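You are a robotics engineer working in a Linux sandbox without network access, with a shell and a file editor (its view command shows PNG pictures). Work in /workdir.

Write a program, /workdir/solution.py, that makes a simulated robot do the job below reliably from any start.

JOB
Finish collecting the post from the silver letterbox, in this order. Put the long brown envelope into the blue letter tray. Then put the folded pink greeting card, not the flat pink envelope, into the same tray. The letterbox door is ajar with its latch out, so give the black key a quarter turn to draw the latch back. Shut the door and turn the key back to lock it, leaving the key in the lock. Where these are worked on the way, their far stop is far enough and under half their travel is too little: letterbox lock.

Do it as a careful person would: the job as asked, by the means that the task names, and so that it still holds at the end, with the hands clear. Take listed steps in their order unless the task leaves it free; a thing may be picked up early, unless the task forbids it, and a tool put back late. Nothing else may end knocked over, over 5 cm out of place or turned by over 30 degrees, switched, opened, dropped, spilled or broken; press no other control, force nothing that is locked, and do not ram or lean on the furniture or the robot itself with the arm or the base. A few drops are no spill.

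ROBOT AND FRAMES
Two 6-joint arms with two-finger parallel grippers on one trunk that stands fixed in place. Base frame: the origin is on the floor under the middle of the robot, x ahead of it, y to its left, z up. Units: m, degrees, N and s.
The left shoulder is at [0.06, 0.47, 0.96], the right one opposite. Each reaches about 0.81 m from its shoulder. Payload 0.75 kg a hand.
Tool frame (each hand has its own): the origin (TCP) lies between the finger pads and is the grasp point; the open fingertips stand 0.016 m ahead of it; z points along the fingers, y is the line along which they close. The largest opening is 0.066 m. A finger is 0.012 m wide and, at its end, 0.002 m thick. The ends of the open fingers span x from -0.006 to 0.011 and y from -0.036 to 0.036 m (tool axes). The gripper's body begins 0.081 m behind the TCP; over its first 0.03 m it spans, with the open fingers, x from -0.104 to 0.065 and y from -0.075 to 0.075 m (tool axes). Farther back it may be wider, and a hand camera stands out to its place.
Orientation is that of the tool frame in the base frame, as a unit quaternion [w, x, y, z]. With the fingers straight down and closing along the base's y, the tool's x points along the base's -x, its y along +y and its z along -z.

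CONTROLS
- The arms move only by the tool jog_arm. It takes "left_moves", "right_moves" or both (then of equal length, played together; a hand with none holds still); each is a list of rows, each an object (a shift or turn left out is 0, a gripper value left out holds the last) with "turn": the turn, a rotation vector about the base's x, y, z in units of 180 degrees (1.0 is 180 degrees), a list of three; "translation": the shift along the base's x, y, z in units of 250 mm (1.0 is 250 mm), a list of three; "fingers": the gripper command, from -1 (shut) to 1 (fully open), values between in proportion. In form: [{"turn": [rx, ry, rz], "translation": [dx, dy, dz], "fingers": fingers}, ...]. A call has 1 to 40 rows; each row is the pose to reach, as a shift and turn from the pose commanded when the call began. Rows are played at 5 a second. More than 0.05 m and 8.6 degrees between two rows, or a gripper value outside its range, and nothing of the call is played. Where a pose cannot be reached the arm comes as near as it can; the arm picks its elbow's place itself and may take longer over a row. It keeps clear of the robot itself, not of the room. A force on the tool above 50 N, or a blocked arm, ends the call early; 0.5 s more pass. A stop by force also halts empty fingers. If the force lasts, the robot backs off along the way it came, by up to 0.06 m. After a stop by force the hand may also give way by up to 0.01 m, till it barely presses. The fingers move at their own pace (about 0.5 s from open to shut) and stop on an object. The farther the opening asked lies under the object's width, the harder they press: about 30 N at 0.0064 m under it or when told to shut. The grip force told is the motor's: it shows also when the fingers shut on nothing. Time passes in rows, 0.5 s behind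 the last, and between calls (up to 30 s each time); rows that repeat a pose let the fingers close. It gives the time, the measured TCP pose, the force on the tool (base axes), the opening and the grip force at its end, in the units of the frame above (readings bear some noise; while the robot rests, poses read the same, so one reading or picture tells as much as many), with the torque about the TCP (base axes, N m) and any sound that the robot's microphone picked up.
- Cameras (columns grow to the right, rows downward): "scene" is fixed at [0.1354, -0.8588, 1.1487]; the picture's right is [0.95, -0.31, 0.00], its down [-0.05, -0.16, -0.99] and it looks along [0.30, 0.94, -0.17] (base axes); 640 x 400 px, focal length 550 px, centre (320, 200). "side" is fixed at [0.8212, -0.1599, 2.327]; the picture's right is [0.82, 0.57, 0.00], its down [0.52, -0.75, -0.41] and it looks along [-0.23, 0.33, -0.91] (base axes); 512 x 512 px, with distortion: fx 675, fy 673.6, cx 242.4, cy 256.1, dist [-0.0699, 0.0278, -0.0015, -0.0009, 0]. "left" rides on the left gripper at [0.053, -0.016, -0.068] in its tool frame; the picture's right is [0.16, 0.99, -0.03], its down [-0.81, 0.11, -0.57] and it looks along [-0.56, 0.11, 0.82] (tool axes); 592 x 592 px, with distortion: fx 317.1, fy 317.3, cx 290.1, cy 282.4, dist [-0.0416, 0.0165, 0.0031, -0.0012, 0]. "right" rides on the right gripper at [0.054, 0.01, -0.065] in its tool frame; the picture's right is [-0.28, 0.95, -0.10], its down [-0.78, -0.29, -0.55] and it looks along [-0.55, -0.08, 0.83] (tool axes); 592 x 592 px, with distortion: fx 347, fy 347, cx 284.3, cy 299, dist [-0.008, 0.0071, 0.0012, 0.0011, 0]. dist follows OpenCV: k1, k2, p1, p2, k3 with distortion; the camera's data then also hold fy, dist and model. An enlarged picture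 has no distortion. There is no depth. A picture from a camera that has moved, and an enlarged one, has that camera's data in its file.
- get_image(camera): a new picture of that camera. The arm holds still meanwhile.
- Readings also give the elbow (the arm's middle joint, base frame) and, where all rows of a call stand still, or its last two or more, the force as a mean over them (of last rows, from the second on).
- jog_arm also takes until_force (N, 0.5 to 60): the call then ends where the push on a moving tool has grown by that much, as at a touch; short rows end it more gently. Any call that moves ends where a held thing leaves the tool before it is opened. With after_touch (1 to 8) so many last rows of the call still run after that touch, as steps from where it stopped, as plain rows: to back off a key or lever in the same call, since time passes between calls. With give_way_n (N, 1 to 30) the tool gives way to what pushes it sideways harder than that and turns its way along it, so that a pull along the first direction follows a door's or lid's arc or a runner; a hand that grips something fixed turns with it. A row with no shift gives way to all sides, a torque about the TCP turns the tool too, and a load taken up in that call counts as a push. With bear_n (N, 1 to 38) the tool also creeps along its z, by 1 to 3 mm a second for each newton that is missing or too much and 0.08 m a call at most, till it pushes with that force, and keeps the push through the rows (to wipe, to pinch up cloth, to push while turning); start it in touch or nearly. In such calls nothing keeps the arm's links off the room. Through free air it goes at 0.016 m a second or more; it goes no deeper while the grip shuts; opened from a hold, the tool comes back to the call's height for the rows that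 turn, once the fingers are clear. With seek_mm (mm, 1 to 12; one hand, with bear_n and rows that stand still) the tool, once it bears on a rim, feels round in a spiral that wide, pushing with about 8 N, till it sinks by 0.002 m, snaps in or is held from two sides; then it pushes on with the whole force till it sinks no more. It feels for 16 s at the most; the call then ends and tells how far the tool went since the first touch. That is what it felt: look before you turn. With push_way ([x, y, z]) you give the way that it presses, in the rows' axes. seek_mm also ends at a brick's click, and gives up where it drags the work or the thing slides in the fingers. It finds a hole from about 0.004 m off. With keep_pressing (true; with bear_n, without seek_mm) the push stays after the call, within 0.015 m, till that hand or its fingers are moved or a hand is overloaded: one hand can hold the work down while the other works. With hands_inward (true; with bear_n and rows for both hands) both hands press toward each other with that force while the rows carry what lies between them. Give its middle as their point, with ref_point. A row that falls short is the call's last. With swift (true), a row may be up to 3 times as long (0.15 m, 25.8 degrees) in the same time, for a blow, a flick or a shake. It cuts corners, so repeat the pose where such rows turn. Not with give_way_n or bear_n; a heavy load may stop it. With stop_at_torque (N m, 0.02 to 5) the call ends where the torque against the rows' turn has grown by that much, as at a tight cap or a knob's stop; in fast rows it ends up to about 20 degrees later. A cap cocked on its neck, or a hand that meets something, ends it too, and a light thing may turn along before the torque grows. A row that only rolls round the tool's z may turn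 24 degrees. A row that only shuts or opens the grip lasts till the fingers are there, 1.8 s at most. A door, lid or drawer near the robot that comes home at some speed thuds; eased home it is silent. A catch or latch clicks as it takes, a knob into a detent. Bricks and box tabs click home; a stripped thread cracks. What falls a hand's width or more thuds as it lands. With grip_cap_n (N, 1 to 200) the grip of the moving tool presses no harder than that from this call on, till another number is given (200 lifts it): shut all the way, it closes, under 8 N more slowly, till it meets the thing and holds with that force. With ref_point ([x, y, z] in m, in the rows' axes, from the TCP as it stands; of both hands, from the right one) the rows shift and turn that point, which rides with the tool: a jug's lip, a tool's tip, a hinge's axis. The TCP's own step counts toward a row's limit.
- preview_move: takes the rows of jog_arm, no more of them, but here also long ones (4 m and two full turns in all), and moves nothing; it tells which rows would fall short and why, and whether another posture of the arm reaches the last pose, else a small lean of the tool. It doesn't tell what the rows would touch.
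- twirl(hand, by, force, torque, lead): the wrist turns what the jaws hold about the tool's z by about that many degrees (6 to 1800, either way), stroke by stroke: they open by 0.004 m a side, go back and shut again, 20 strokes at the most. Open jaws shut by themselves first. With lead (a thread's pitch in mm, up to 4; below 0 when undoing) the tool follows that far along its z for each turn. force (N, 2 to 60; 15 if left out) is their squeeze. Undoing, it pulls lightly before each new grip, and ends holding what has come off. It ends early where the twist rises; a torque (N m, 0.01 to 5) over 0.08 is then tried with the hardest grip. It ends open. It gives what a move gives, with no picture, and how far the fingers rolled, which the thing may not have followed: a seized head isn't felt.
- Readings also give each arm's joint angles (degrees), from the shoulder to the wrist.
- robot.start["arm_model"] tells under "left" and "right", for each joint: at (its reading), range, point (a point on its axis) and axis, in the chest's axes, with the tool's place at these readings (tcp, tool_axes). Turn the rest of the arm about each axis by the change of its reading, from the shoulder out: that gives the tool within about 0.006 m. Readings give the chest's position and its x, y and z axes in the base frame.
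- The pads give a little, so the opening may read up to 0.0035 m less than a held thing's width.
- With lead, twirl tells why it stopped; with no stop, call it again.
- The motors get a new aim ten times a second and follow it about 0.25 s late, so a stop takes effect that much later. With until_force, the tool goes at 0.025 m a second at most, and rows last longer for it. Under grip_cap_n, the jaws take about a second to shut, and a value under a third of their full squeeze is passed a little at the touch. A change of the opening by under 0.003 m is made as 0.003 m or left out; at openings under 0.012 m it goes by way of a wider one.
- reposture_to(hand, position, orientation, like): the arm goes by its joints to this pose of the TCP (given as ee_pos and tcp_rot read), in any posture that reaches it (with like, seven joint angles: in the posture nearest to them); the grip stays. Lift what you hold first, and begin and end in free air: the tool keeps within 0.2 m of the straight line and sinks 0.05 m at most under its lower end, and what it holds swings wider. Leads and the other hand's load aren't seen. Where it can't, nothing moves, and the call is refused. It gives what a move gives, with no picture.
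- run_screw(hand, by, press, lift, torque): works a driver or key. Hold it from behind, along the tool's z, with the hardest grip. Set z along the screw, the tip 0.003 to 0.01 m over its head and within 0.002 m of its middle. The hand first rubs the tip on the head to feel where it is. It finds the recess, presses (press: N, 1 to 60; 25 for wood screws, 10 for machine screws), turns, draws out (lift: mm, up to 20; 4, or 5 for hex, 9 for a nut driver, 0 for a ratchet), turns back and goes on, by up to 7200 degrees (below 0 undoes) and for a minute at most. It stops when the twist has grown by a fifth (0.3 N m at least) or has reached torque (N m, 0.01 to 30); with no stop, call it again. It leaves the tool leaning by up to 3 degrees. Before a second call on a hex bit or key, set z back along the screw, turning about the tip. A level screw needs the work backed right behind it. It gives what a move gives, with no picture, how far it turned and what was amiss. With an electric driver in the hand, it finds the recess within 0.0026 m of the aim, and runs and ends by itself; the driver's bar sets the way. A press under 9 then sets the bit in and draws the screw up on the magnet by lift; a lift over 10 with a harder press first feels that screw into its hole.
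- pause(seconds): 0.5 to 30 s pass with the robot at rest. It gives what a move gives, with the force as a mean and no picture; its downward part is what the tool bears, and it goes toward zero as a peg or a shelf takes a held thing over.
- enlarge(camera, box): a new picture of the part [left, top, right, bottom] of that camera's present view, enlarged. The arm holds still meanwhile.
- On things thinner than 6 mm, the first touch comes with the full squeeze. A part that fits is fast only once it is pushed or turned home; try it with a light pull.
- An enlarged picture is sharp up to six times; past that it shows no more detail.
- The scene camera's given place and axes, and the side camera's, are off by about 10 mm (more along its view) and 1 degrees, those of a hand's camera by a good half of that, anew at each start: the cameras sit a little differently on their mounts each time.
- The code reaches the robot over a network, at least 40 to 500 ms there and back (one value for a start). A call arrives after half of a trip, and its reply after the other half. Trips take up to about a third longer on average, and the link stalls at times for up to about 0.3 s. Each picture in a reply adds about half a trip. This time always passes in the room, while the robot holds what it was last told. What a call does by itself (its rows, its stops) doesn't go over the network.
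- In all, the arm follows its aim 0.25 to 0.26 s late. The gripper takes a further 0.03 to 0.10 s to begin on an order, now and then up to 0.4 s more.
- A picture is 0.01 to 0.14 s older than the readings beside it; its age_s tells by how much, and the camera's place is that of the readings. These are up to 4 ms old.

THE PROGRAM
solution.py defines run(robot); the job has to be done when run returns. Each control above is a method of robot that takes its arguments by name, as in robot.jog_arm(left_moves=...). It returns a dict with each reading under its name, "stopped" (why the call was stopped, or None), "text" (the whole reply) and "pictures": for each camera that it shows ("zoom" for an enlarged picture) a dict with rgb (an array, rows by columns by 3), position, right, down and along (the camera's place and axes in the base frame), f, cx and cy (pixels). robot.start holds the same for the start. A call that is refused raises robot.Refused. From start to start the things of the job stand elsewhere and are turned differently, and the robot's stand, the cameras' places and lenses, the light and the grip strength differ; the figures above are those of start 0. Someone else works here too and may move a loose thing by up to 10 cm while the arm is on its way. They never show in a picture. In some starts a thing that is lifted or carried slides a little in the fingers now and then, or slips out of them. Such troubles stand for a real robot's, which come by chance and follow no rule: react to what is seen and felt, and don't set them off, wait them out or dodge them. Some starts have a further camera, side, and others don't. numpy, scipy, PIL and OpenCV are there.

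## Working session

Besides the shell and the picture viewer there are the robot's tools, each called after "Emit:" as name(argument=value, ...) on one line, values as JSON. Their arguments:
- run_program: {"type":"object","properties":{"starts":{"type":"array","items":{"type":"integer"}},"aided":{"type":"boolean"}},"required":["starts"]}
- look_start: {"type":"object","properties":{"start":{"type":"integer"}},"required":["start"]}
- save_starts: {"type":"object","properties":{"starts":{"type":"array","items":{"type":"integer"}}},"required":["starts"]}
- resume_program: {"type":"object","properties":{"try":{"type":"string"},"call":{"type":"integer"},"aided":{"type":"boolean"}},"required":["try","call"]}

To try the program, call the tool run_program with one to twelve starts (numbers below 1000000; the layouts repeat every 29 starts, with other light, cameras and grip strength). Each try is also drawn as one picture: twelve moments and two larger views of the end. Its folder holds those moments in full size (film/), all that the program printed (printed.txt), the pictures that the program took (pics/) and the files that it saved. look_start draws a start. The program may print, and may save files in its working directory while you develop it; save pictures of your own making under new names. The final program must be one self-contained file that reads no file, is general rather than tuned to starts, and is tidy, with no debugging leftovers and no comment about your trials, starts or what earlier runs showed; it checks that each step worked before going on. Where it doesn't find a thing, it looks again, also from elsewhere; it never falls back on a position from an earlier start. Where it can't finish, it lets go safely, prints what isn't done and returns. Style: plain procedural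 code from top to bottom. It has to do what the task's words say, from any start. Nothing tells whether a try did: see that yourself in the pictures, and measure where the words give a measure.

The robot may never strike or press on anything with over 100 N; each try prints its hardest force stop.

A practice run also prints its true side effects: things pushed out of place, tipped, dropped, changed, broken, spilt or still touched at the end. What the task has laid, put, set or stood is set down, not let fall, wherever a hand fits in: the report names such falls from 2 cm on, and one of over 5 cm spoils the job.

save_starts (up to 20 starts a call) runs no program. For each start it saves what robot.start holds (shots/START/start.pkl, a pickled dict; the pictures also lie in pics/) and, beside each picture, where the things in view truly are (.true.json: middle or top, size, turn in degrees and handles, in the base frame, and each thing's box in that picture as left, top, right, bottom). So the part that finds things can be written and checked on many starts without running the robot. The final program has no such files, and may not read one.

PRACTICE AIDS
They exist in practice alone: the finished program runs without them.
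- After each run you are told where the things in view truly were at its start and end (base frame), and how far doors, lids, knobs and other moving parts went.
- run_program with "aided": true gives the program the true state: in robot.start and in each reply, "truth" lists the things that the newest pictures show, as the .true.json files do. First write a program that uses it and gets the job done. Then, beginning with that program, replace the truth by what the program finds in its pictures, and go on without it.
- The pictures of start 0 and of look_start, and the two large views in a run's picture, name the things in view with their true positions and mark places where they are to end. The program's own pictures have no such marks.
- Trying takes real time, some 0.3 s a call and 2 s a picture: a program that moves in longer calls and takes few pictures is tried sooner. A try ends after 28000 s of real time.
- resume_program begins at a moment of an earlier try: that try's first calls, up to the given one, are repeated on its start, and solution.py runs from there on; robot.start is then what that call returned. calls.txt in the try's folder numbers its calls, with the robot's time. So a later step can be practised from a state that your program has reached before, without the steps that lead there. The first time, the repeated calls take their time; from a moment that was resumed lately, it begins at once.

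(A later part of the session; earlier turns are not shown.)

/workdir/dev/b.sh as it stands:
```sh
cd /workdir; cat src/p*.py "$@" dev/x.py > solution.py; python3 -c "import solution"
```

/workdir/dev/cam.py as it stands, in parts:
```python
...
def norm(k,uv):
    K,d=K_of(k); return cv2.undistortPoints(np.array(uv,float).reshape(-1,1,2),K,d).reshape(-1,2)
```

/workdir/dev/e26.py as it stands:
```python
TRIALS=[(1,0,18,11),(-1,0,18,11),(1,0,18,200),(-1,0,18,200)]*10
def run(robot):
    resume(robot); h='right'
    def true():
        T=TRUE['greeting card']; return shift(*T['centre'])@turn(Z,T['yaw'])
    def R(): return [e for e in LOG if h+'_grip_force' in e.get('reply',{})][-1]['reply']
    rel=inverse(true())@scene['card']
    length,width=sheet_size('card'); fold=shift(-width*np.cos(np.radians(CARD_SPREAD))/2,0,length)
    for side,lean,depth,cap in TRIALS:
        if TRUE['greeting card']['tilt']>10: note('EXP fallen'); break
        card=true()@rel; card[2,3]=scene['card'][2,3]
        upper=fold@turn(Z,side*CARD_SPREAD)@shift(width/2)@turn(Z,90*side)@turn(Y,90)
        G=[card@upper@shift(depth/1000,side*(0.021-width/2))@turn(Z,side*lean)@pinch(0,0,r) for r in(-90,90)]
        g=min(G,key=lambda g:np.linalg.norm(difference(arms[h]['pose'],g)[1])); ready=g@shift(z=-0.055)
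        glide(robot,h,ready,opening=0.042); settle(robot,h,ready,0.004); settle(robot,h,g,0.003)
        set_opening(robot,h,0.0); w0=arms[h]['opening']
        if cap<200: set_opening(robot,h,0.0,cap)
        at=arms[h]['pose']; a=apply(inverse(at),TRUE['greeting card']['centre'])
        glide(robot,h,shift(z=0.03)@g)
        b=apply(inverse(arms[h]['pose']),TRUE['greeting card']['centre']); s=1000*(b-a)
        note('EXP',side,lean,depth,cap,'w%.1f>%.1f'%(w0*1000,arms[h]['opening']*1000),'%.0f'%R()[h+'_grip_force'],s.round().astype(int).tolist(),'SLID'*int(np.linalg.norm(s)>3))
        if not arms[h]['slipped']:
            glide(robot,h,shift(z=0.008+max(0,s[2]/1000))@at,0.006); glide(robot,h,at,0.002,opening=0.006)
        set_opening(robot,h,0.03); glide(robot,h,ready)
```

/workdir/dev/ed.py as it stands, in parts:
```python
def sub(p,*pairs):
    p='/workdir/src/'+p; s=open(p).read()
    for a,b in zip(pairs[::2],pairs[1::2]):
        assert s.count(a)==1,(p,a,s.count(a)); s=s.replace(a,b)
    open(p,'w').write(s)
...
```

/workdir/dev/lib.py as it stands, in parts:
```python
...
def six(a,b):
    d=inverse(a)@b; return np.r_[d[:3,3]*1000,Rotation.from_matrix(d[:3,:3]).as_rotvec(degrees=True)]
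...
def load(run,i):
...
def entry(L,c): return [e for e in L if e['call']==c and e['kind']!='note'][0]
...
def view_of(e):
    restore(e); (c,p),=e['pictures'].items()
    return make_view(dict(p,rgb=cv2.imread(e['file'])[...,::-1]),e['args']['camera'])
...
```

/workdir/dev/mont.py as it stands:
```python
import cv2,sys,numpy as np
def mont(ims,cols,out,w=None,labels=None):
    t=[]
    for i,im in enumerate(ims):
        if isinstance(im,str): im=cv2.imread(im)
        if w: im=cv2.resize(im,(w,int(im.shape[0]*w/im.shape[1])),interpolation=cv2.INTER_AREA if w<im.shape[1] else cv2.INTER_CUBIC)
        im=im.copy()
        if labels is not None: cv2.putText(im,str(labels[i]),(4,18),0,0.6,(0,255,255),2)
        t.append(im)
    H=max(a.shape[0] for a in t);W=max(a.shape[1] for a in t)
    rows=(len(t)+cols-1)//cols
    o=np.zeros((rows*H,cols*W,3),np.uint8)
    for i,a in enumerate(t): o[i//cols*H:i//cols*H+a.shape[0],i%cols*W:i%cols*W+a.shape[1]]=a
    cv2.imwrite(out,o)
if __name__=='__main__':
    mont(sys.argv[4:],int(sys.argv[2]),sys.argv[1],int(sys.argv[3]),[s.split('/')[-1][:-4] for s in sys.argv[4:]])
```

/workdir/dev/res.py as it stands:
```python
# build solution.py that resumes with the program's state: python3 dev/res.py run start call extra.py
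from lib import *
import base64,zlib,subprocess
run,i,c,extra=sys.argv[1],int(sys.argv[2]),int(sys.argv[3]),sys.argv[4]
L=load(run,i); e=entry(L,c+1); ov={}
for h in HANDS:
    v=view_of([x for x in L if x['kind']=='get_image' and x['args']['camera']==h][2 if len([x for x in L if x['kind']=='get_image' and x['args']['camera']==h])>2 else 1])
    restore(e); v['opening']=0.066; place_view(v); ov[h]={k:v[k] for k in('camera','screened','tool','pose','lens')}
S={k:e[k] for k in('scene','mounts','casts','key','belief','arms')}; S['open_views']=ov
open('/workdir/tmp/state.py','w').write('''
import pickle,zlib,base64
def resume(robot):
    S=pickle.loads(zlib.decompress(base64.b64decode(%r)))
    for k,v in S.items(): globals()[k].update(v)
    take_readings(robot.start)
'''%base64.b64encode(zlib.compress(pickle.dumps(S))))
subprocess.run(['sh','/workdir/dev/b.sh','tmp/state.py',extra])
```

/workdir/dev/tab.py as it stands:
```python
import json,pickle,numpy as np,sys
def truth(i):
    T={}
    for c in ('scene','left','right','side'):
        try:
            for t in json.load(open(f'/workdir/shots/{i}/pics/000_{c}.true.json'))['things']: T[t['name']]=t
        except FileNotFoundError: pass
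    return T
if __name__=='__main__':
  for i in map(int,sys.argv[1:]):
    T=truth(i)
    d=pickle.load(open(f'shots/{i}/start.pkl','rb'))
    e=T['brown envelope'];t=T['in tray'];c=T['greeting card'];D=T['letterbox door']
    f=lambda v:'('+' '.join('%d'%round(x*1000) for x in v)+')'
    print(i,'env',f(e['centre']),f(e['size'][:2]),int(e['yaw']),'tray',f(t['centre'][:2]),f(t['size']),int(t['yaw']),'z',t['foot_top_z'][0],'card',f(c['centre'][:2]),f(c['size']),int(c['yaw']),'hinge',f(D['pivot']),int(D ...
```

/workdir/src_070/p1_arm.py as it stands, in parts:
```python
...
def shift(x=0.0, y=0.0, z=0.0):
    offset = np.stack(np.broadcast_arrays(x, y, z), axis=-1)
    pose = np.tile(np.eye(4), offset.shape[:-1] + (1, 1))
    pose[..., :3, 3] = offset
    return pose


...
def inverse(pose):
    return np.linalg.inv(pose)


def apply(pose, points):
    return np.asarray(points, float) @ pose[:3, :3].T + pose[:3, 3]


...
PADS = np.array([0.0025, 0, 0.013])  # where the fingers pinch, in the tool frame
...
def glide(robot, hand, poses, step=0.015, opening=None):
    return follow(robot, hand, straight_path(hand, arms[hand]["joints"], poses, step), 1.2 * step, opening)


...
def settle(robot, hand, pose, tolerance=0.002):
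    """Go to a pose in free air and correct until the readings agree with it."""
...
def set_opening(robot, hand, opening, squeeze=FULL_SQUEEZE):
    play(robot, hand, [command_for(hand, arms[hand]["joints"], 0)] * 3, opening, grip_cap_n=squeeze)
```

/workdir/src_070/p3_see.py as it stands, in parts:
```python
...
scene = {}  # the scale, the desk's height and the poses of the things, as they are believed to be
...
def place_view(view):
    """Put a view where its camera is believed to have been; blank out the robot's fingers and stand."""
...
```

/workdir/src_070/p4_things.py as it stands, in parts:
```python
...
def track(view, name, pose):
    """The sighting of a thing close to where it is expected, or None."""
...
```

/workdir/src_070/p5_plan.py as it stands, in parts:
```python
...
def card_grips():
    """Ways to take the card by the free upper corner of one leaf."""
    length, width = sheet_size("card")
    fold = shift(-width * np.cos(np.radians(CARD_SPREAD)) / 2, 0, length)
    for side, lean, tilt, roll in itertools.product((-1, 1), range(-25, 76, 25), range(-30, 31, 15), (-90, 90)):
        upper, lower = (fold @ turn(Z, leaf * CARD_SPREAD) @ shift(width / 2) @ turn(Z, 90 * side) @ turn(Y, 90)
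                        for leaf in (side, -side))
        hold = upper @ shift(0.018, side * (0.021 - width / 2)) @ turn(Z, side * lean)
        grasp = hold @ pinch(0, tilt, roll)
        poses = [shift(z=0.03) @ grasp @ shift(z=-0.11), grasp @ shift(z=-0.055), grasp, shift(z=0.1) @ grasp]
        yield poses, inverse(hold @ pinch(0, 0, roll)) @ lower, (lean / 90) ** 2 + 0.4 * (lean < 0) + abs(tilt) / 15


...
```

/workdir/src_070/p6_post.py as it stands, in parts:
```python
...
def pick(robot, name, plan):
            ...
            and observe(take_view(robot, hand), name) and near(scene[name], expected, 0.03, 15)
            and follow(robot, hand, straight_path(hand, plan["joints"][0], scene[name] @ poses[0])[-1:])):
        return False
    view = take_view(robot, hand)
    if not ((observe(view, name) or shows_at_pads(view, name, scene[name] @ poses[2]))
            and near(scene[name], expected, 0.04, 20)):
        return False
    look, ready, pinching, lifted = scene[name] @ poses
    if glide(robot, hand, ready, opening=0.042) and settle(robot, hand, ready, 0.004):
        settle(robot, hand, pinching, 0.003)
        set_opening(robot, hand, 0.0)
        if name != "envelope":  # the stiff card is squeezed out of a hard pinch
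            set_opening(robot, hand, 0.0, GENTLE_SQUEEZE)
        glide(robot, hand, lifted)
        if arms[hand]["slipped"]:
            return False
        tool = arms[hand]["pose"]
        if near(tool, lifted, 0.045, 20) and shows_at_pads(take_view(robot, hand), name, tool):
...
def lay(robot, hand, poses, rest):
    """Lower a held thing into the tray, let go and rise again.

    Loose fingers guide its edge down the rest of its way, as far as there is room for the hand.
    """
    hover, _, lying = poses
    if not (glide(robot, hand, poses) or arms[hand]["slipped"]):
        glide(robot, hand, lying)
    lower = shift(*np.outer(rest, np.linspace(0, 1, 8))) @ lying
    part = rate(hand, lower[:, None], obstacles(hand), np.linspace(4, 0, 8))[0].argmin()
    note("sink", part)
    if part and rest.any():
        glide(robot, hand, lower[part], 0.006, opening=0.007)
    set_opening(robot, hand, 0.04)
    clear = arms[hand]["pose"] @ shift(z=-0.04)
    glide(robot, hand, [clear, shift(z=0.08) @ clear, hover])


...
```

Emit:
resume_program(try="066_start6025", call=51, aided=true)

```text
start 6025: the program ran to its end; ended at 187 s after 51 calls; force stops 0; side effects: none; picture: runs/072_start6025/film.png
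truly, at the start (base frame, m): brown envelope middle [0.684, -0.396, 1.074], turned -96.0 degrees; in tray middle [0.562, -0.038, 0.799], turned -47.0 degrees; greeting card middle [0.424, -0.786, 0.844], turned -17.0 degrees; letterbox lock middle [0.556, -0.474, 0.916], turned to 0.0 degrees (shut 0.0, open 90.0); letterbox door middle [0.586, -0.41, 0.91], turned to 25.0 degrees (shut 0.0, open 112.0); black key middle [0.546, -0.459, 0.915], turned -31.0 degrees; pen pot middle [0.403, -0.618, 0.814], turned 42.0 degrees; letterbox middle [0.67, -0.427, 0.919], turned -96.0 degrees
truly, at the end (base frame, m): brown envelope middle [0.602, -0.028, 0.77], turned 18.0 degrees; in tray middle [0.562, -0.038, 0.799], turned -47.0 degrees; greeting card middle [0.494, -0.702, 0.795], turned 29.0 degrees; letterbox lock middle [0.556, -0.474, 0.916], turned to 0.0 degrees (shut 0.0, open 90.0); letterbox door middle [0.586, -0.41, 0.91], turned to 25.0 degrees (shut 0.0, open 112.0); ink pad middle [0.633, -0.822, 0.773], turned -141.0 degrees; pen pot middle [0.403, -0.618, 0.814], turned 42.0 degrees; pink envelope middle [0.522, -1.021, 0.765], turned -8.0 degrees; rubber stamp middle [0.795, -0.767, 0.806], turned -55.0 degrees; black key middle [0.546, -0.459, 0.915], turned -31.0 degrees; letter scale middle [0.739, -1.023, 0.774], turned -96.0 degrees; letterbox middle [0.67, -0.427, 0.919], turned -96.0 degrees
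truly, parts that move: letterbox lock turns from 0 (shut) to 90 (open) degrees: 0 at the start, 0 to 0 on the way, 0 at the end; letterbox door turns from 0 (shut) to 112 (open) degrees: 25 at the start, 25 to 25 on the way, 25 at the end
```

```bash
cd /workdir && grep "EXP\|Trace\|STOP" $(ls -d runs/07*_start6025 | tail -1)/notes.txt | cut -c1-70 | sed 's/EXP//' | tr '\n' ';'
```

```text
5 STOP stopped in row 2 (right hand): the held thing left the tool; th;6  1 0 18 11 w1.0>0.0 24 [33, 0, 30] SLID;13  -1 0 18 11 w0.9>0.9 30 [0, 0, 0] ;21  1 0 18 200 w1.0>1.0 30 [0, 0, 0] ;29  -1 0 18 200 w0.9>0.9 30 [8, 0, 11] SLID;38  1 0 18 11 w1.0>1.2 13 [1, -1, 0] ;47  -1 0 18 11 w0.9>1.0 10 [13, 0, 17] SLID;51  fallen;
```

View /workdir/tmp/m.png

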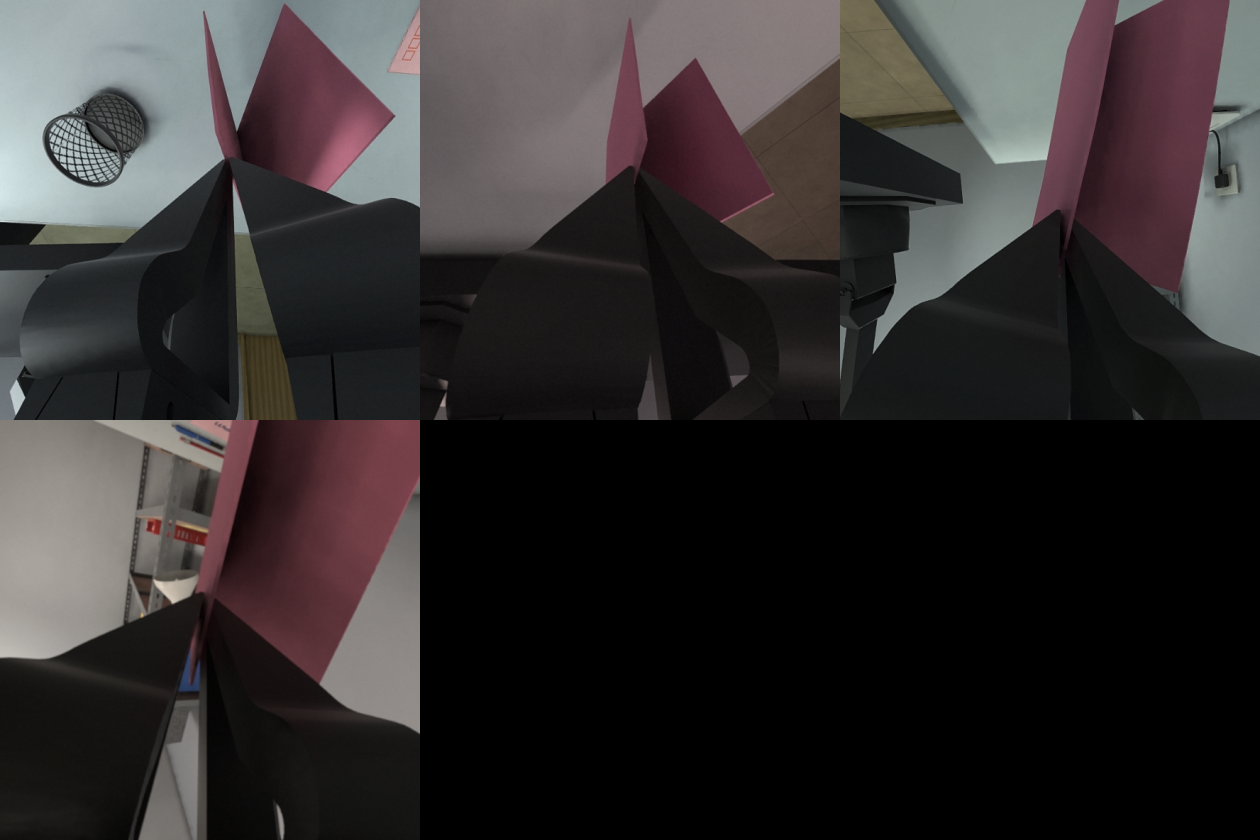

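```bash
cd /workdir; python3 - <<'EOF'
s=open('dev/e26.py').read()
s=s.replace("TRIALS=[(1,0,18,11),(-1,0,18,11),(1,0,18,200),(-1,0,18,200)]*10","TRIALS=[(1,0,30,200),(1,0,18,200),(1,0,42,200),(1,25,18,200)]*8")
s=s.replace("shift(z=0.03)@g","shift(z=0.012)@g").replace("glide(robot,h,shift(z=0.008+max(0,s[2]/1000))@at,0.006); glide(robot,h,at,0.002,opening=0.006)","glide(robot,h,at,0.002,opening=0.006 if s[2]>2 else None)").replace("opening=0.042","opening=0.024").replace("set_opening(robot,h,0.03)","set_opening(robot,h,0.016)").replace("ready=g@shift(z=-0.055)","ready=g@shift(z=-0.025-depth/1000)")
open('dev/e26.py','w').write(s)
EOF
python3 dev/res.py 066 6025 51 dev/e26.py
```

```text
(no output)
```

Emit:
resume_program(try="066_start6025", call=51, aided=true)

```text
start 6025: the program ran to its end; ended at 214 s after 74 calls; force stops 0; side effects: none; picture: runs/073_start6025/film.png
truly, at the start (base frame, m): brown envelope middle [0.684, -0.396, 1.074], turned -96.0 degrees; in tray middle [0.562, -0.038, 0.799], turned -47.0 degrees; greeting card middle [0.424, -0.786, 0.844], turned -17.0 degrees; letterbox lock middle [0.556, -0.474, 0.916], turned to 0.0 degrees (shut 0.0, open 90.0); letterbox door middle [0.586, -0.41, 0.91], turned to 25.0 degrees (shut 0.0, open 112.0); black key middle [0.546, -0.459, 0.915], turned -31.0 degrees; pen pot middle [0.403, -0.618, 0.814], turned 42.0 degrees; letterbox middle [0.67, -0.427, 0.919], turned -96.0 degrees
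truly, at the end (base frame, m): brown envelope middle [0.602, -0.028, 0.77], turned 18.0 degrees; in tray middle [0.562, -0.038, 0.799], turned -47.0 degrees; greeting card middle [0.405, -0.925, 0.795], turned -24.0 degrees; letterbox lock middle [0.556, -0.474, 0.916], turned to 0.0 degrees (shut 0.0, open 90.0); letterbox door middle [0.586, -0.41, 0.91], turned to 25.0 degrees (shut 0.0, open 112.0); pen pot middle [0.403, -0.618, 0.814], turned 42.0 degrees; ink pad middle [0.633, -0.822, 0.773], turned -141.0 degrees; pink envelope middle [0.522, -1.022, 0.765], turned -8.0 degrees; black key middle [0.546, -0.459, 0.915], turned -31.0 degrees; rubber stamp middle [0.795, -0.767, 0.806], turned -55.0 degrees; letter scale middle [0.739, -1.023, 0.774], turned -96.0 degrees; letterbox middle [0.67, -0.427, 0.919], turned -96.0 degrees
truly, parts that move: letterbox lock turns from 0 (shut) to 90 (open) degrees: 0 at the start, 0 to 0 on the way, 0 at the end; letterbox door turns from 0 (shut) to 112 (open) degrees: 25 at the start, 25 to 25 on the way, 25 at the end
```

```bash
cd /workdir && grep "EXP\|Trace\|STOP" $(ls -d runs/07*_start6025 | tail -1)/notes.txt | cut -c1-70 | sed 's/EXP//' | tr '\n' ';'
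```

```text
4  1 0 30 200 w1.0>1.0 30 [0, 0, 0] ;11  1 0 18 200 w1.0>1.0 30 [0, 0, 0] ;18  1 0 42 200 w1.0>1.0 30 [-1, 0, 0] ;28  1 25 18 200 w1.0>1.0 29 [7, 3, 3] SLID;35  1 0 30 200 w1.0>1.0 30 [0, 1, 0] ;42  1 0 18 200 w1.0>1.0 30 [0, 2, 0] ;49  1 0 42 200 w1.0>1.0 30 [0, 0, 1] ;71  1 25 18 200 w0.0>0.0 24 [5, 2, 1] SLID;74  fallen;
```

```bash
cd /workdir && python3 - <<'EOF'
s=open('dev/e26.py').read()
s=s.replace("TRIALS=[(1,0,30,200),(1,0,18,200),(1,0,42,200),(1,25,18,200)]*8","TRIALS=[(1,0,28,11),(-1,0,28,11)]*9+[(1,0,18,11),(-1,0,18,11)]*6")
s=s.replace("shift(z=0.012)@g","shift(z=0.03)@g").replace("glide(robot,h,at,0.002,opening=0.006 if s[2]>2 else None)","glide(robot,h,shift(z=0.008+max(0,s[2]/1000))@at,0.006); glide(robot,h,at,0.002,opening=0.006)").replace("opening=0.024","opening=0.036").replace("set_opening(robot,h,0.016)","set_opening(robot,h,0.022)")
open('dev/e26.py','w').write(s)
EOF
python3 dev/res.py 066 6025 51 dev/e26.py
```

```text
(no output)
```

Emit:
resume_program(try="066_start6025", call=51, aided=true)

```text
start 6025: the program ran to its end; ended at 589 s after 293 calls; force stops 0; side effects: none; picture: runs/074_start6025/film.png
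truly, at the start (base frame, m): brown envelope middle [0.684, -0.396, 1.074], turned -96.0 degrees; in tray middle [0.562, -0.038, 0.799], turned -47.0 degrees; greeting card middle [0.424, -0.786, 0.844], turned -17.0 degrees; letterbox lock middle [0.556, -0.474, 0.916], turned to 0.0 degrees (shut 0.0, open 90.0); letterbox door middle [0.586, -0.41, 0.91], turned to 25.0 degrees (shut 0.0, open 112.0); black key middle [0.546, -0.459, 0.915], turned -31.0 degrees; pen pot middle [0.403, -0.618, 0.814], turned 42.0 degrees; letterbox middle [0.67, -0.427, 0.919], turned -96.0 degrees
truly, at the end (base frame, m): brown envelope middle [0.602, -0.028, 0.77], turned 18.0 degrees; in tray middle [0.562, -0.038, 0.799], turned -47.0 degrees; greeting card middle [0.483, -0.85, 0.795], turned -8.0 degrees; letterbox lock middle [0.556, -0.474, 0.916], turned to 0.0 degrees (shut 0.0, open 90.0); letterbox door middle [0.586, -0.41, 0.91], turned to 25.0 degrees (shut 0.0, open 112.0); pink envelope middle [0.522, -1.023, 0.765], turned -7.0 degrees; ink pad middle [0.633, -0.822, 0.773], turned -141.0 degrees; pen pot middle [0.403, -0.618, 0.814], turned 42.0 degrees; letter scale middle [0.739, -1.023, 0.774], turned -96.0 degrees; desk lamp middle [0.628, -1.218, 0.987], turned -96.0 degrees; rubber stamp middle [0.795, -0.767, 0.806], turned -55.0 degrees
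truly, parts that move: letterbox lock turns from 0 (shut) to 90 (open) degrees: 0 at the start, 0 to 0 on the way, 0 at the end; letterbox door turns from 0 (shut) to 112 (open) degrees: 25 at the start, 25 to 25 on the way, 25 at the end
```

```bash
cd /workdir && grep "EXP\|Trace\|STOP" $(ls -d runs/07*_start6025 | tail -1)/notes.txt | cut -c1-70 | sed 's/EXP//' | tr '\n' ';'
```

```text
5  1 0 28 11 w1.0>1.2 12 [0, 0, 1] ;14  -1 0 28 11 w0.9>1.0 30 [16, -1, 19] SLID;23  1 0 28 11 w1.0>1.2 12 [-1, 0, 0] ;40  -1 0 28 11 w0.9>0.9 30 [0, 1, 0] ;55  1 0 28 11 w1.0>1.2 13 [0, 0, 0] ;79  -1 0 28 11 w1.0>1.2 12 [-1, 15, 5] SLID;97  1 0 28 11 w0.9>0.9 30 [0, 1, -1] ;121  -1 0 28 11 w0.9>0.9 30 [0, 0, -1] ;145  1 0 28 11 w0.9>0.9 30 [-1, 4, 1] SLID;169  -1 0 28 11 w1.2>1.4 13 [0, 1, 0] ;193  1 0 28 11 w0.9>1.0 12 [-2, 2, 1] SLID;217  -1 0 28 11 w0.9>0.9 30 [-1, 1, -1] ;241  1 0 28 11 w0.9>0.9 30 [2, -5, 1] SLID;265  -1 0 28 11 w0.9>0.9 30 [2, 4, -2] SLID;289  1 0 28 11 w0.0>0.0 23 [-1, -1, 53] SLID;293  fallen;
```

```bash
cd /workdir; python3 - <<'EOF'
import pickle,subprocess
out=[o for o in pickle.load(open('tmp/slide.pkl','rb')) if o[1]>'055'][:10]
print([(o[1],o[2]) for o in out])
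subprocess.run(['python3','dev/mont.py','tmp/m.png','5','240']+[o[8] for o in out[:5]]+[o[9] for o in out[:5]]+[o[8] for o in out[5:]]+[o[9] for o in out[5:]])
for o in pickle.load(open('tmp/cardgrips.pkl','rb')):
    if o['run']>'055' and o['a'] is not None and ((o['a']-o['b'])**2).sum()>16: print(o['run'],o['i'],o['call'],o['a'].round(),o['b'].round(),o['w'],o['w2'],o['f'])
EOF
```

```text
[('066', 6026), ('058', 5040), ('056', 5011), ('064', 6020), ('061', 5052), ('061', 5057), ('064', 6012), ('059', 5048), ('058', 5031), ('063', 6009)]
056 5016 61 [39. 21. 43.] [40. 16. 42.] 0.9 0.9 28.9
057 5021 41 [-28.  -9.  55.] [-24. -10.  58.] 0.7 0.7 32.8
057 5024 40 [-23.  -8.  49.] [-14.  -8.  57.] 0.9 0.9 19.6
058 5032 41 [20. 24. 54.] [ 6. 22. 65.] 0.8 0.8 32.8
059 5042 63 [-32. -16.  56.] [-29. -17.  60.] 0.6 0.6 33.6
061 5056 58 [ -6. -26.  60.] [-14. -26.  63.] 0.9 0.9 32.9
062 5052 60 [25.  6. 56.] [17.  7. 66.] 0.7 0.7 31.1
```

View /workdir/tmp/m.png

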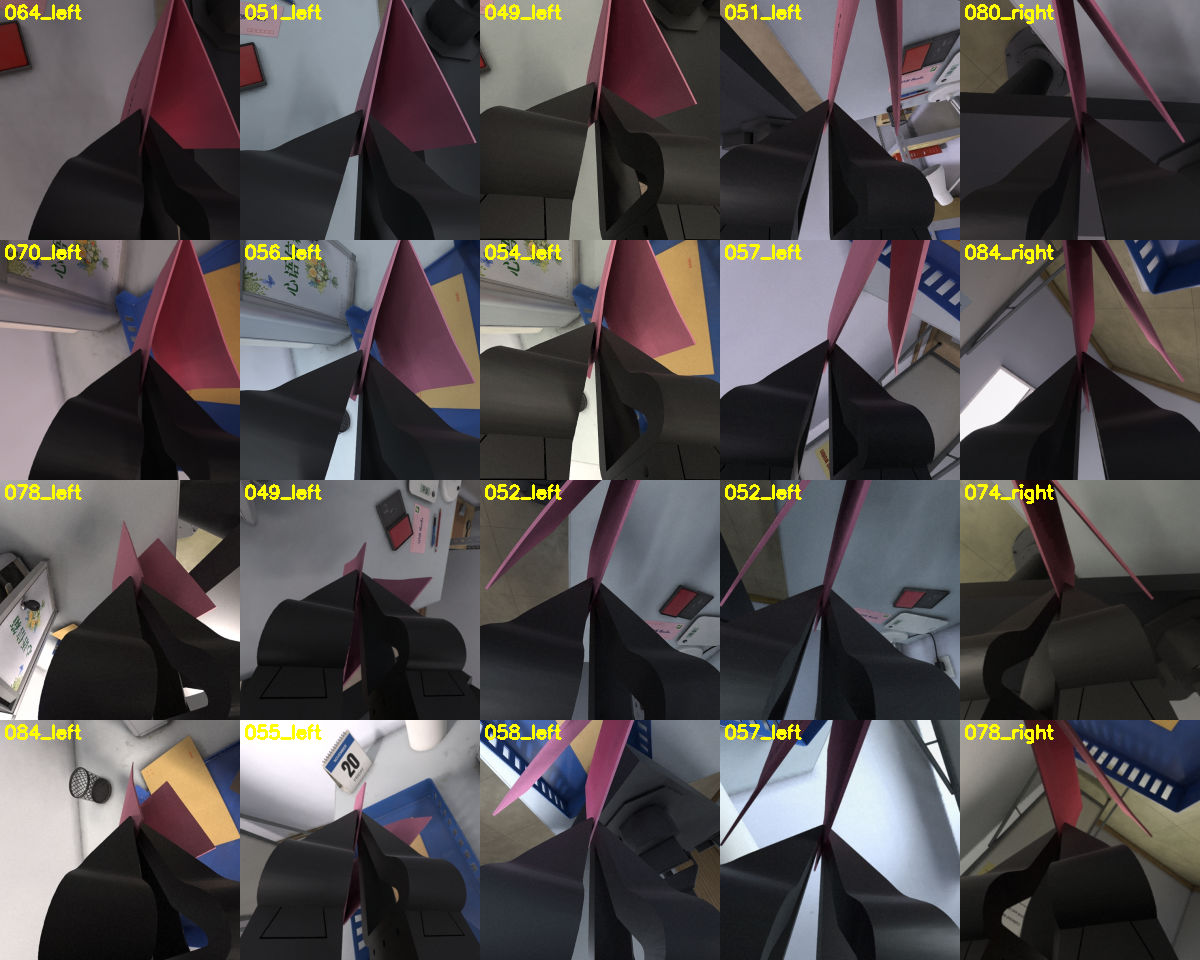

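```bash
cd /workdir && cp final_070.py solution.py; sed -n 1,132p src/p4_things.py; grep -n "def fit_pose" -A32 src/p3_see.py
```

```text
# ---------------------------------------------------------------- envelope, tray and card

# Middle of the hue, its range to either side, and the least saturation.
COLOURS = {"envelope": (36, 9, 0.33), "tray": (223, 16, 0.27),
           "card": (342, 17, 0.24), "fallen card": (342, 17, 0.24)}


def parts_of(name):
    return [scene["scale"] * part for part in SHAPES[name]]


def calibrate_colours(views):
    """Find a camera's colour cast from what is bright and nearly grey, leaving out the beige floor."""
    greys = np.vstack([view["smooth"][::4, ::4].reshape(-1, 3) + 1 for view in views])
    greys = greys[greys.sum(axis=1) >= np.median(greys.sum(axis=1))]
    greys /= greys.mean(axis=1, keepdims=True)
    tint = np.ptp(greys, axis=1)
    greys = greys[tint <= max(0.35, np.percentile(tint, 20))]
    warmth = greys[:, 0] - greys[:, 2]
    casts[views[0]["camera"]] = np.median(greys[warmth < np.percentile(warmth, 15) + 0.14], axis=0)


def true_colours(view):
    """Hue, saturation and value, with the cast of light and camera taken out."""
    return np.moveaxis(cv2.cvtColor(np.float32(view["smooth"] / casts[view["camera"]]), cv2.COLOR_RGB2HSV), 2, 0)


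def colour_mask(view, name, shaded=False):
    hue, saturation, value = true_colours(view)
    middle, spread, least = COLOURS[name]
    mask = (np.abs(wrap(hue - middle)) < spread) & (saturation > least) & (saturation * value > 5)
    if name == "envelope" and not shaded:
        mask &= value > 0.8 * np.percentile(value, 75)
    mask = cv2.morphologyEx(np.uint8(mask & ~view["blind"]), cv2.MORPH_OPEN, np.ones((3, 3)))
    return cv2.morphologyEx(mask, cv2.MORPH_CLOSE, np.ones((5, 5)))


def patches(view, mask):
    """The largest patches of a mask, each as its middle and its free edge pixels."""
    contours = cv2.findContours(mask, cv2.RETR_EXTERNAL, cv2.CHAIN_APPROX_NONE)[0]
    found = []
    for contour in sorted(contours, key=cv2.contourArea, reverse=True)[:3]:
        moments = cv2.moments(contour)
        if moments["m00"] < 80:
            break
        rim = contour[:, 0].astype(float)
        along = np.roll(rim, -3, axis=0) - np.roll(rim, 3, axis=0)
        across = (along[:, ::-1] * [-1, 1] / (np.hypot(*along.T)[:, None] + 1e-9))[:, None]
        lines = rim[:, None] + np.arange(-1.5, 2.6, 0.25)[:, None] * across
        contrast = sample(view["smooth"], lines + across) - sample(view["smooth"], lines - across)
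        edge = lines[range(len(rim)), np.linalg.norm(contrast, axis=2).argmax(axis=1)]
        edge = edge[sample(view["blind"], lines + across, 1.0).max(axis=1) == 0]
        if len(edge) > 30:
            found.append((np.array([moments["m10"], moments["m01"]]) / moments["m00"], edge))
    return found


def match_outline(view, name, pose, edge):
    """Pair a hundred or so edge pixels with the nearest points on a thing's outline."""
    points, normals = outline(view, pose, parts_of(name), 2 + len(edge) / 150)
    pixels = edge[::len(edge) // 120 + 1]
    nearest = cdist(pixels, project(view, apply(pose, points))).argmin(axis=1)
    return points[nearest], pixels, normals[nearest]


def outline_support(view, name, pose, edge, tolerance):
    """The share of a thing's outline that is in view, and how well it agrees with the edge there."""
    points, _ = outline(view, pose, parts_of(name), tolerance)
    pixels = project(view, apply(pose, points))
    visible = sample(view["blind"], pixels[None], 1.0)[0] == 0
    near = cdist(pixels[visible], edge[::2]) < tolerance
    return visible.mean(), near.any(axis=1).sum() / (visible.sum() + 1) * np.sqrt(near.any(axis=0).mean())


def fit_shape(view, name, edge, poses, prior, coarse):
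    """Fit a thing's shape to edge pixels from several poses and return the best as a sighting."""
    size = np.ptp(edge, axis=0).max()
    fine = 1 + size / 300
    for knees, keep in ((coarse, 4), ((0.04, 0.03, 0.02, 0.01, 0, 0), 1)):
        for knee in np.maximum(np.array(knees) * size, 0.7 * fine):
            poses = [fit_pose(view, match_outline(view, name, pose, edge), pose, knee, 3 * knee, prior, 2)
                     for pose in poses]
        found = []
        for pose in poses:
            seen, agreement = outline_support(view, name, pose, edge, max(knee / 2, 2 * fine))
            agreement -= 0.01 * np.sum(((pose[:3, 3] - prior[0]) / prior[1]) ** 2)
            found.append({"pose": pose, "agreement": agreement, "score": agreement * seen**0.3})
        found.sort(key=lambda each: -each["score"])
        poses = [each["pose"] for each in found[:keep]]
    return dict(found[0], view=view, name=name, match=match_outline(view, name, poses[0], edge))


def sightings(view, name, height, doubt, shaded=False):
    """Fit a thing's shape to each patch of its colour; it stands at height, give or take doubt."""
    middle_height = np.vstack(parts_of(name))[:, 2].mean()
    yaws = range(0, 180, 45) if name == "envelope" else range(0, 360, 45 if name == "tray" else 30)
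    found = []
    for middle, edge in patches(view, colour_mask(view, name, shaded)):
        eye, ray = view["pose"][:3, 3], rays(view, middle)[0]
        depth = (height + middle_height - eye[2]) / min(ray[2], -1e-3)
        place = eye + ray * np.clip(depth, 0.08, 1.7) - [0, 0, middle_height]
        found.append(fit_shape(view, name, edge, [shift(*place) @ turn(Z, yaw) for yaw in yaws],
                               ([*place[:2], height], [1, 1, doubt]), (0.2, 0.1, 0.06)))
    return found


def track(view, name, pose):
    """The sighting of a thing close to where it is expected, or None."""
    mask = colour_mask(view, name, shaded=True)
    labels = cv2.connectedComponents(mask)[1]
    mask = mask * np.isin(labels, labels[grow(silhouette(view, pose, parts_of(name)), 10)])
    edges = [edge for _, edge in patches(view, mask)]
    if not edges:
        return None
    seeds = [shift(*offset) @ pose for offset in 0.02 * np.vstack([np.zeros(3), np.eye(3), -np.eye(3)])]
    return fit_shape(view, name, np.vstack(edges), seeds, (pose[:3, 3], 0.025), (0.08, 0.06))


def consensus(found):
    """The sightings, best first, that agree on the place which has the most support."""
    def agree(a, b):
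        reach = sum(np.linalg.norm(each["pose"][:3, 3] - each["view"]["pose"][:3, 3]) for each in (a, b))
        return a["name"] == b["name"] and np.linalg.norm(a["pose"][:3, 3] - b["pose"][:3, 3]) < 0.04 + 0.08 * reach

    found = [a for a in found if a["score"] > 0.55
             and min(np.linalg.norm(a["pose"][:3, 3] - SHOULDER[hand]) for hand in HANDS) < 1.0]
    groups = [[b for b in found if agree(a, b)] for a in found]
    group = max(groups, key=lambda group: sum(b["score"] ** 2 for b in group), default=[])
    return sorted(group, key=lambda a: -a["score"] - 0.1 * sum(
        b["score"] * (a["pose"][:3, 0] @ b["pose"][:3, 0] > 0.95) for b in group))
190:def fit_pose(view, match, pose, knee, noise, prior=None, steps=5):
191-    """Pose that best explains a match, for a thing that stands about upright.
192-
193-    prior, if given, is the expected place and how far off its coordinates may be.
194-    """
195-    points, pixels, normals = match
196-    for _ in range(steps):
197-        placed = apply(pose, points)
198-        misses = edge_misses(view, pose, match)
199-        moved = project(view, placed + 1e-5 * np.eye(3)[:, None])
200-        slopes = (((moved - pixels) * normals).sum(axis=2) - misses).T / 1e-5
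201-        weights = 1 / np.sqrt(1 + (misses / knee) ** 2) / noise
202-        rows = [np.c_[slopes, np.cross(placed - pose[:3, 3], slopes), misses] * weights[:, None],
203-                np.eye(6, 7) / np.array([[0.1], [0.1], [0.1], [0.5], [0.5], [0.5]]),
204-                np.array([[0, 0, 0, 0, 1, 0, pose[0, 2]], [0, 0, 0, -1, 0, 0, pose[1, 2]]]) / 0.04]
205-        if prior:
206-            rows.append(np.c_[np.eye(3, 6), pose[:3, 3] - prior[0]] / np.reshape(prior[1], (-1, 1)))
207-        rows = np.vstack(rows)
208-        change = -np.linalg.lstsq(rows[:, :6], rows[:, 6], rcond=None)[0]
209-        pose = shift(*pose[:3, 3]) @ nudge(change) @ shift(*-pose[:3, 3]) @ pose
210-    return pose
211-
212-
213-def calibrate_mount(views):
214-    """Find a hand camera's true place from the outline of its open fingers."""
215-    view = dict(views[0], pose=np.eye(4))
216-    given = inverse(tool_pose(view["camera"], view["read"])) @ view["given"]
217-    light = np.sum([each["smooth"].max(axis=2) for each in views], axis=0)
218-    light /= np.percentile(light, 70)
219-    tips = finger_parts(view["opening"])
220-    spread = np.array([0.005, 0.005, 0.008, 0.008, 0.008, 0.008])
221-
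222-    def fingers_at(error):
```

```bash
cd /workdir && cat > dev/a68.py <<'EOF'
# can the picture after the lift measure a slide?
from lib import *
from multiprocessing import Pool
def one(o):
    L=load(o['run'],o['i']); e=entry(L,o['call']); h=o['h']
    shut=[x for x in L if x['kind']=='jog_arm' and x['call']<o['call']][-2]
    v=view_of(e); place_view(v)
    exp=e['arms'][h]['pose']@inverse(shut['arms'][h]['pose'])@scene['card']
    t=track(v,'card',exp)
    if not t: return o,None,None,None
    pads=apply(e['arms'][h]['pose'],PADS)
    return o,t['agreement'],1000*(apply(inverse(t['pose']),pads)-apply(inverse(exp),pads)),six(exp,t['pose'])[3:]
O=[o for o in pickle.load(open('/workdir/tmp/cardgrips.pkl','rb')) if o['run']>'055']
R=Pool(4).map(one,O); pickle.dump(R,open('/workdir/tmp/a68.pkl','wb'))
print('none',[r[0]['i'] for r in R if r[1] is None]); R=[r for r in R if r[1] is not None]
R.sort(key=lambda r:-r[2][2])
for o,a,d,r in R:
    s=None if o['a'] is None else round(np.linalg.norm(o['a']-o['b']))
    if d[2]>6 or (s or 0)>4 or o['i']==6025: print(o['run'],o['i'],o['call'],'slide',s,'agr %.2f'%a,d.round(),r)
print(len(R),np.percentile([r[1] for r in R],[5,25,50,75]).round(2).tolist(),np.percentile([r[2][2] for r in R],[5,25,50,75,95]))
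EOF
python3 dev/a68.py
```

```text
none []
064 6020 41 slide None agr 0.52 [-1. -4. 22.] [ 4.7  0.8 10.5]
062 5053 58 slide 1 agr 0.30 [ 11. -26.  21.] [ 2.8 -1.4 -1.9]
061 5053 56 slide 3 agr 0.24 [ 13. -24.  16.] [ 3.  -1.6 -3.2]
063 6010 40 slide None agr 0.23 [ 12. -21.  16.] [ 3.9 -1.7 -3. ]
063 6006 41 slide None agr 0.58 [-5. -3. 13.] [ 0.7 -6.  -1.1]
066 6025 58 slide None agr 0.28 [-12.  -2.  12.] [ 1.5 -4.3 -2.1]
060 5074 62 slide 2 agr 0.47 [-1. -4. 10.] [ 4.4  0.4 11.3]
057 5024 40 slide 12 agr 0.18 [-6. -9.  9.] [ 3.  -0.7  2.4]
056 5012 42 slide 2 agr 0.97 [-1.  1.  6.] [ 0.6 -0.1  1.1]
062 5058 89 slide 2 agr 0.99 [2. 0. 6.] [ 0.1 -0.2  0.5]
061 5056 58 slide 9 agr 0.96 [-1. -0.  6.] [ 1.3 -6.8 -0.6]
056 5016 61 slide 5 agr 0.48 [-3. -0.  5.] [ 6.4  1.  12.1]
057 5021 41 slide 5 agr 0.97 [-2. -2.  3.] [-1.  -2.4  1.3]
059 5042 63 slide 5 agr 0.92 [-3. -0.  3.] [-0.  -3.4  1.7]
058 5032 41 slide 18 agr 0.47 [-26.   2.  -9.] [-1.  -1.4 -0.3]
062 5052 60 slide 12 agr 0.76 [-16.  -1. -28.] [-1.7 -3.4  0.8]
130 [0.26, 0.92, 0.97, 0.99] [-9.1 -3.9 -1.4  0.5  9.5]
```

```bash
cd /workdir && python3 - <<'EOF'
import sys; sys.path.insert(0,'dev')
from ed import sub
sub('p5_plan.py','shift(0.018, side * (0.021 - width / 2))','shift(0.025, side * (0.024 - width / 2))')
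sub('p6_post.py','    if glide(robot, hand, ready, opening=0.042) and settle(robot, hand, ready, 0.004):\n',
 '    opening = 0.036 if name == "card" else 0.042  # one finger has to fit between the card\'s leaves\n    if glide(robot, hand, ready, opening=opening) and settle(robot, hand, ready, 0.004):\n',
 'arms[hand]["pose"] @ shift(z=-0.04)','arms[hand]["pose"] @ shift(z=-0.045)')
EOF
diff -r src src_070; sh dev/b.sh
```

```text
diff -r src/p5_plan.py src_070/p5_plan.py
176c176
<         hold = upper @ shift(0.025, side * (0.024 - width / 2)) @ turn(Z, side * lean)
---
>         hold = upper @ shift(0.018, side * (0.021 - width / 2)) @ turn(Z, side * lean)
diff -r src/p6_post.py src_070/p6_post.py
162,163c162
<     opening = 0.036 if name == "card" else 0.042  # one finger has to fit between the card's leaves
<     if glide(robot, hand, ready, opening=opening) and settle(robot, hand, ready, 0.004):
---
>     if glide(robot, hand, ready, opening=0.042) and settle(robot, hand, ready, 0.004):
251c250
<     clear = arms[hand]["pose"] @ shift(z=-0.045)
---
>     clear = arms[hand]["pose"] @ shift(z=-0.04)
```

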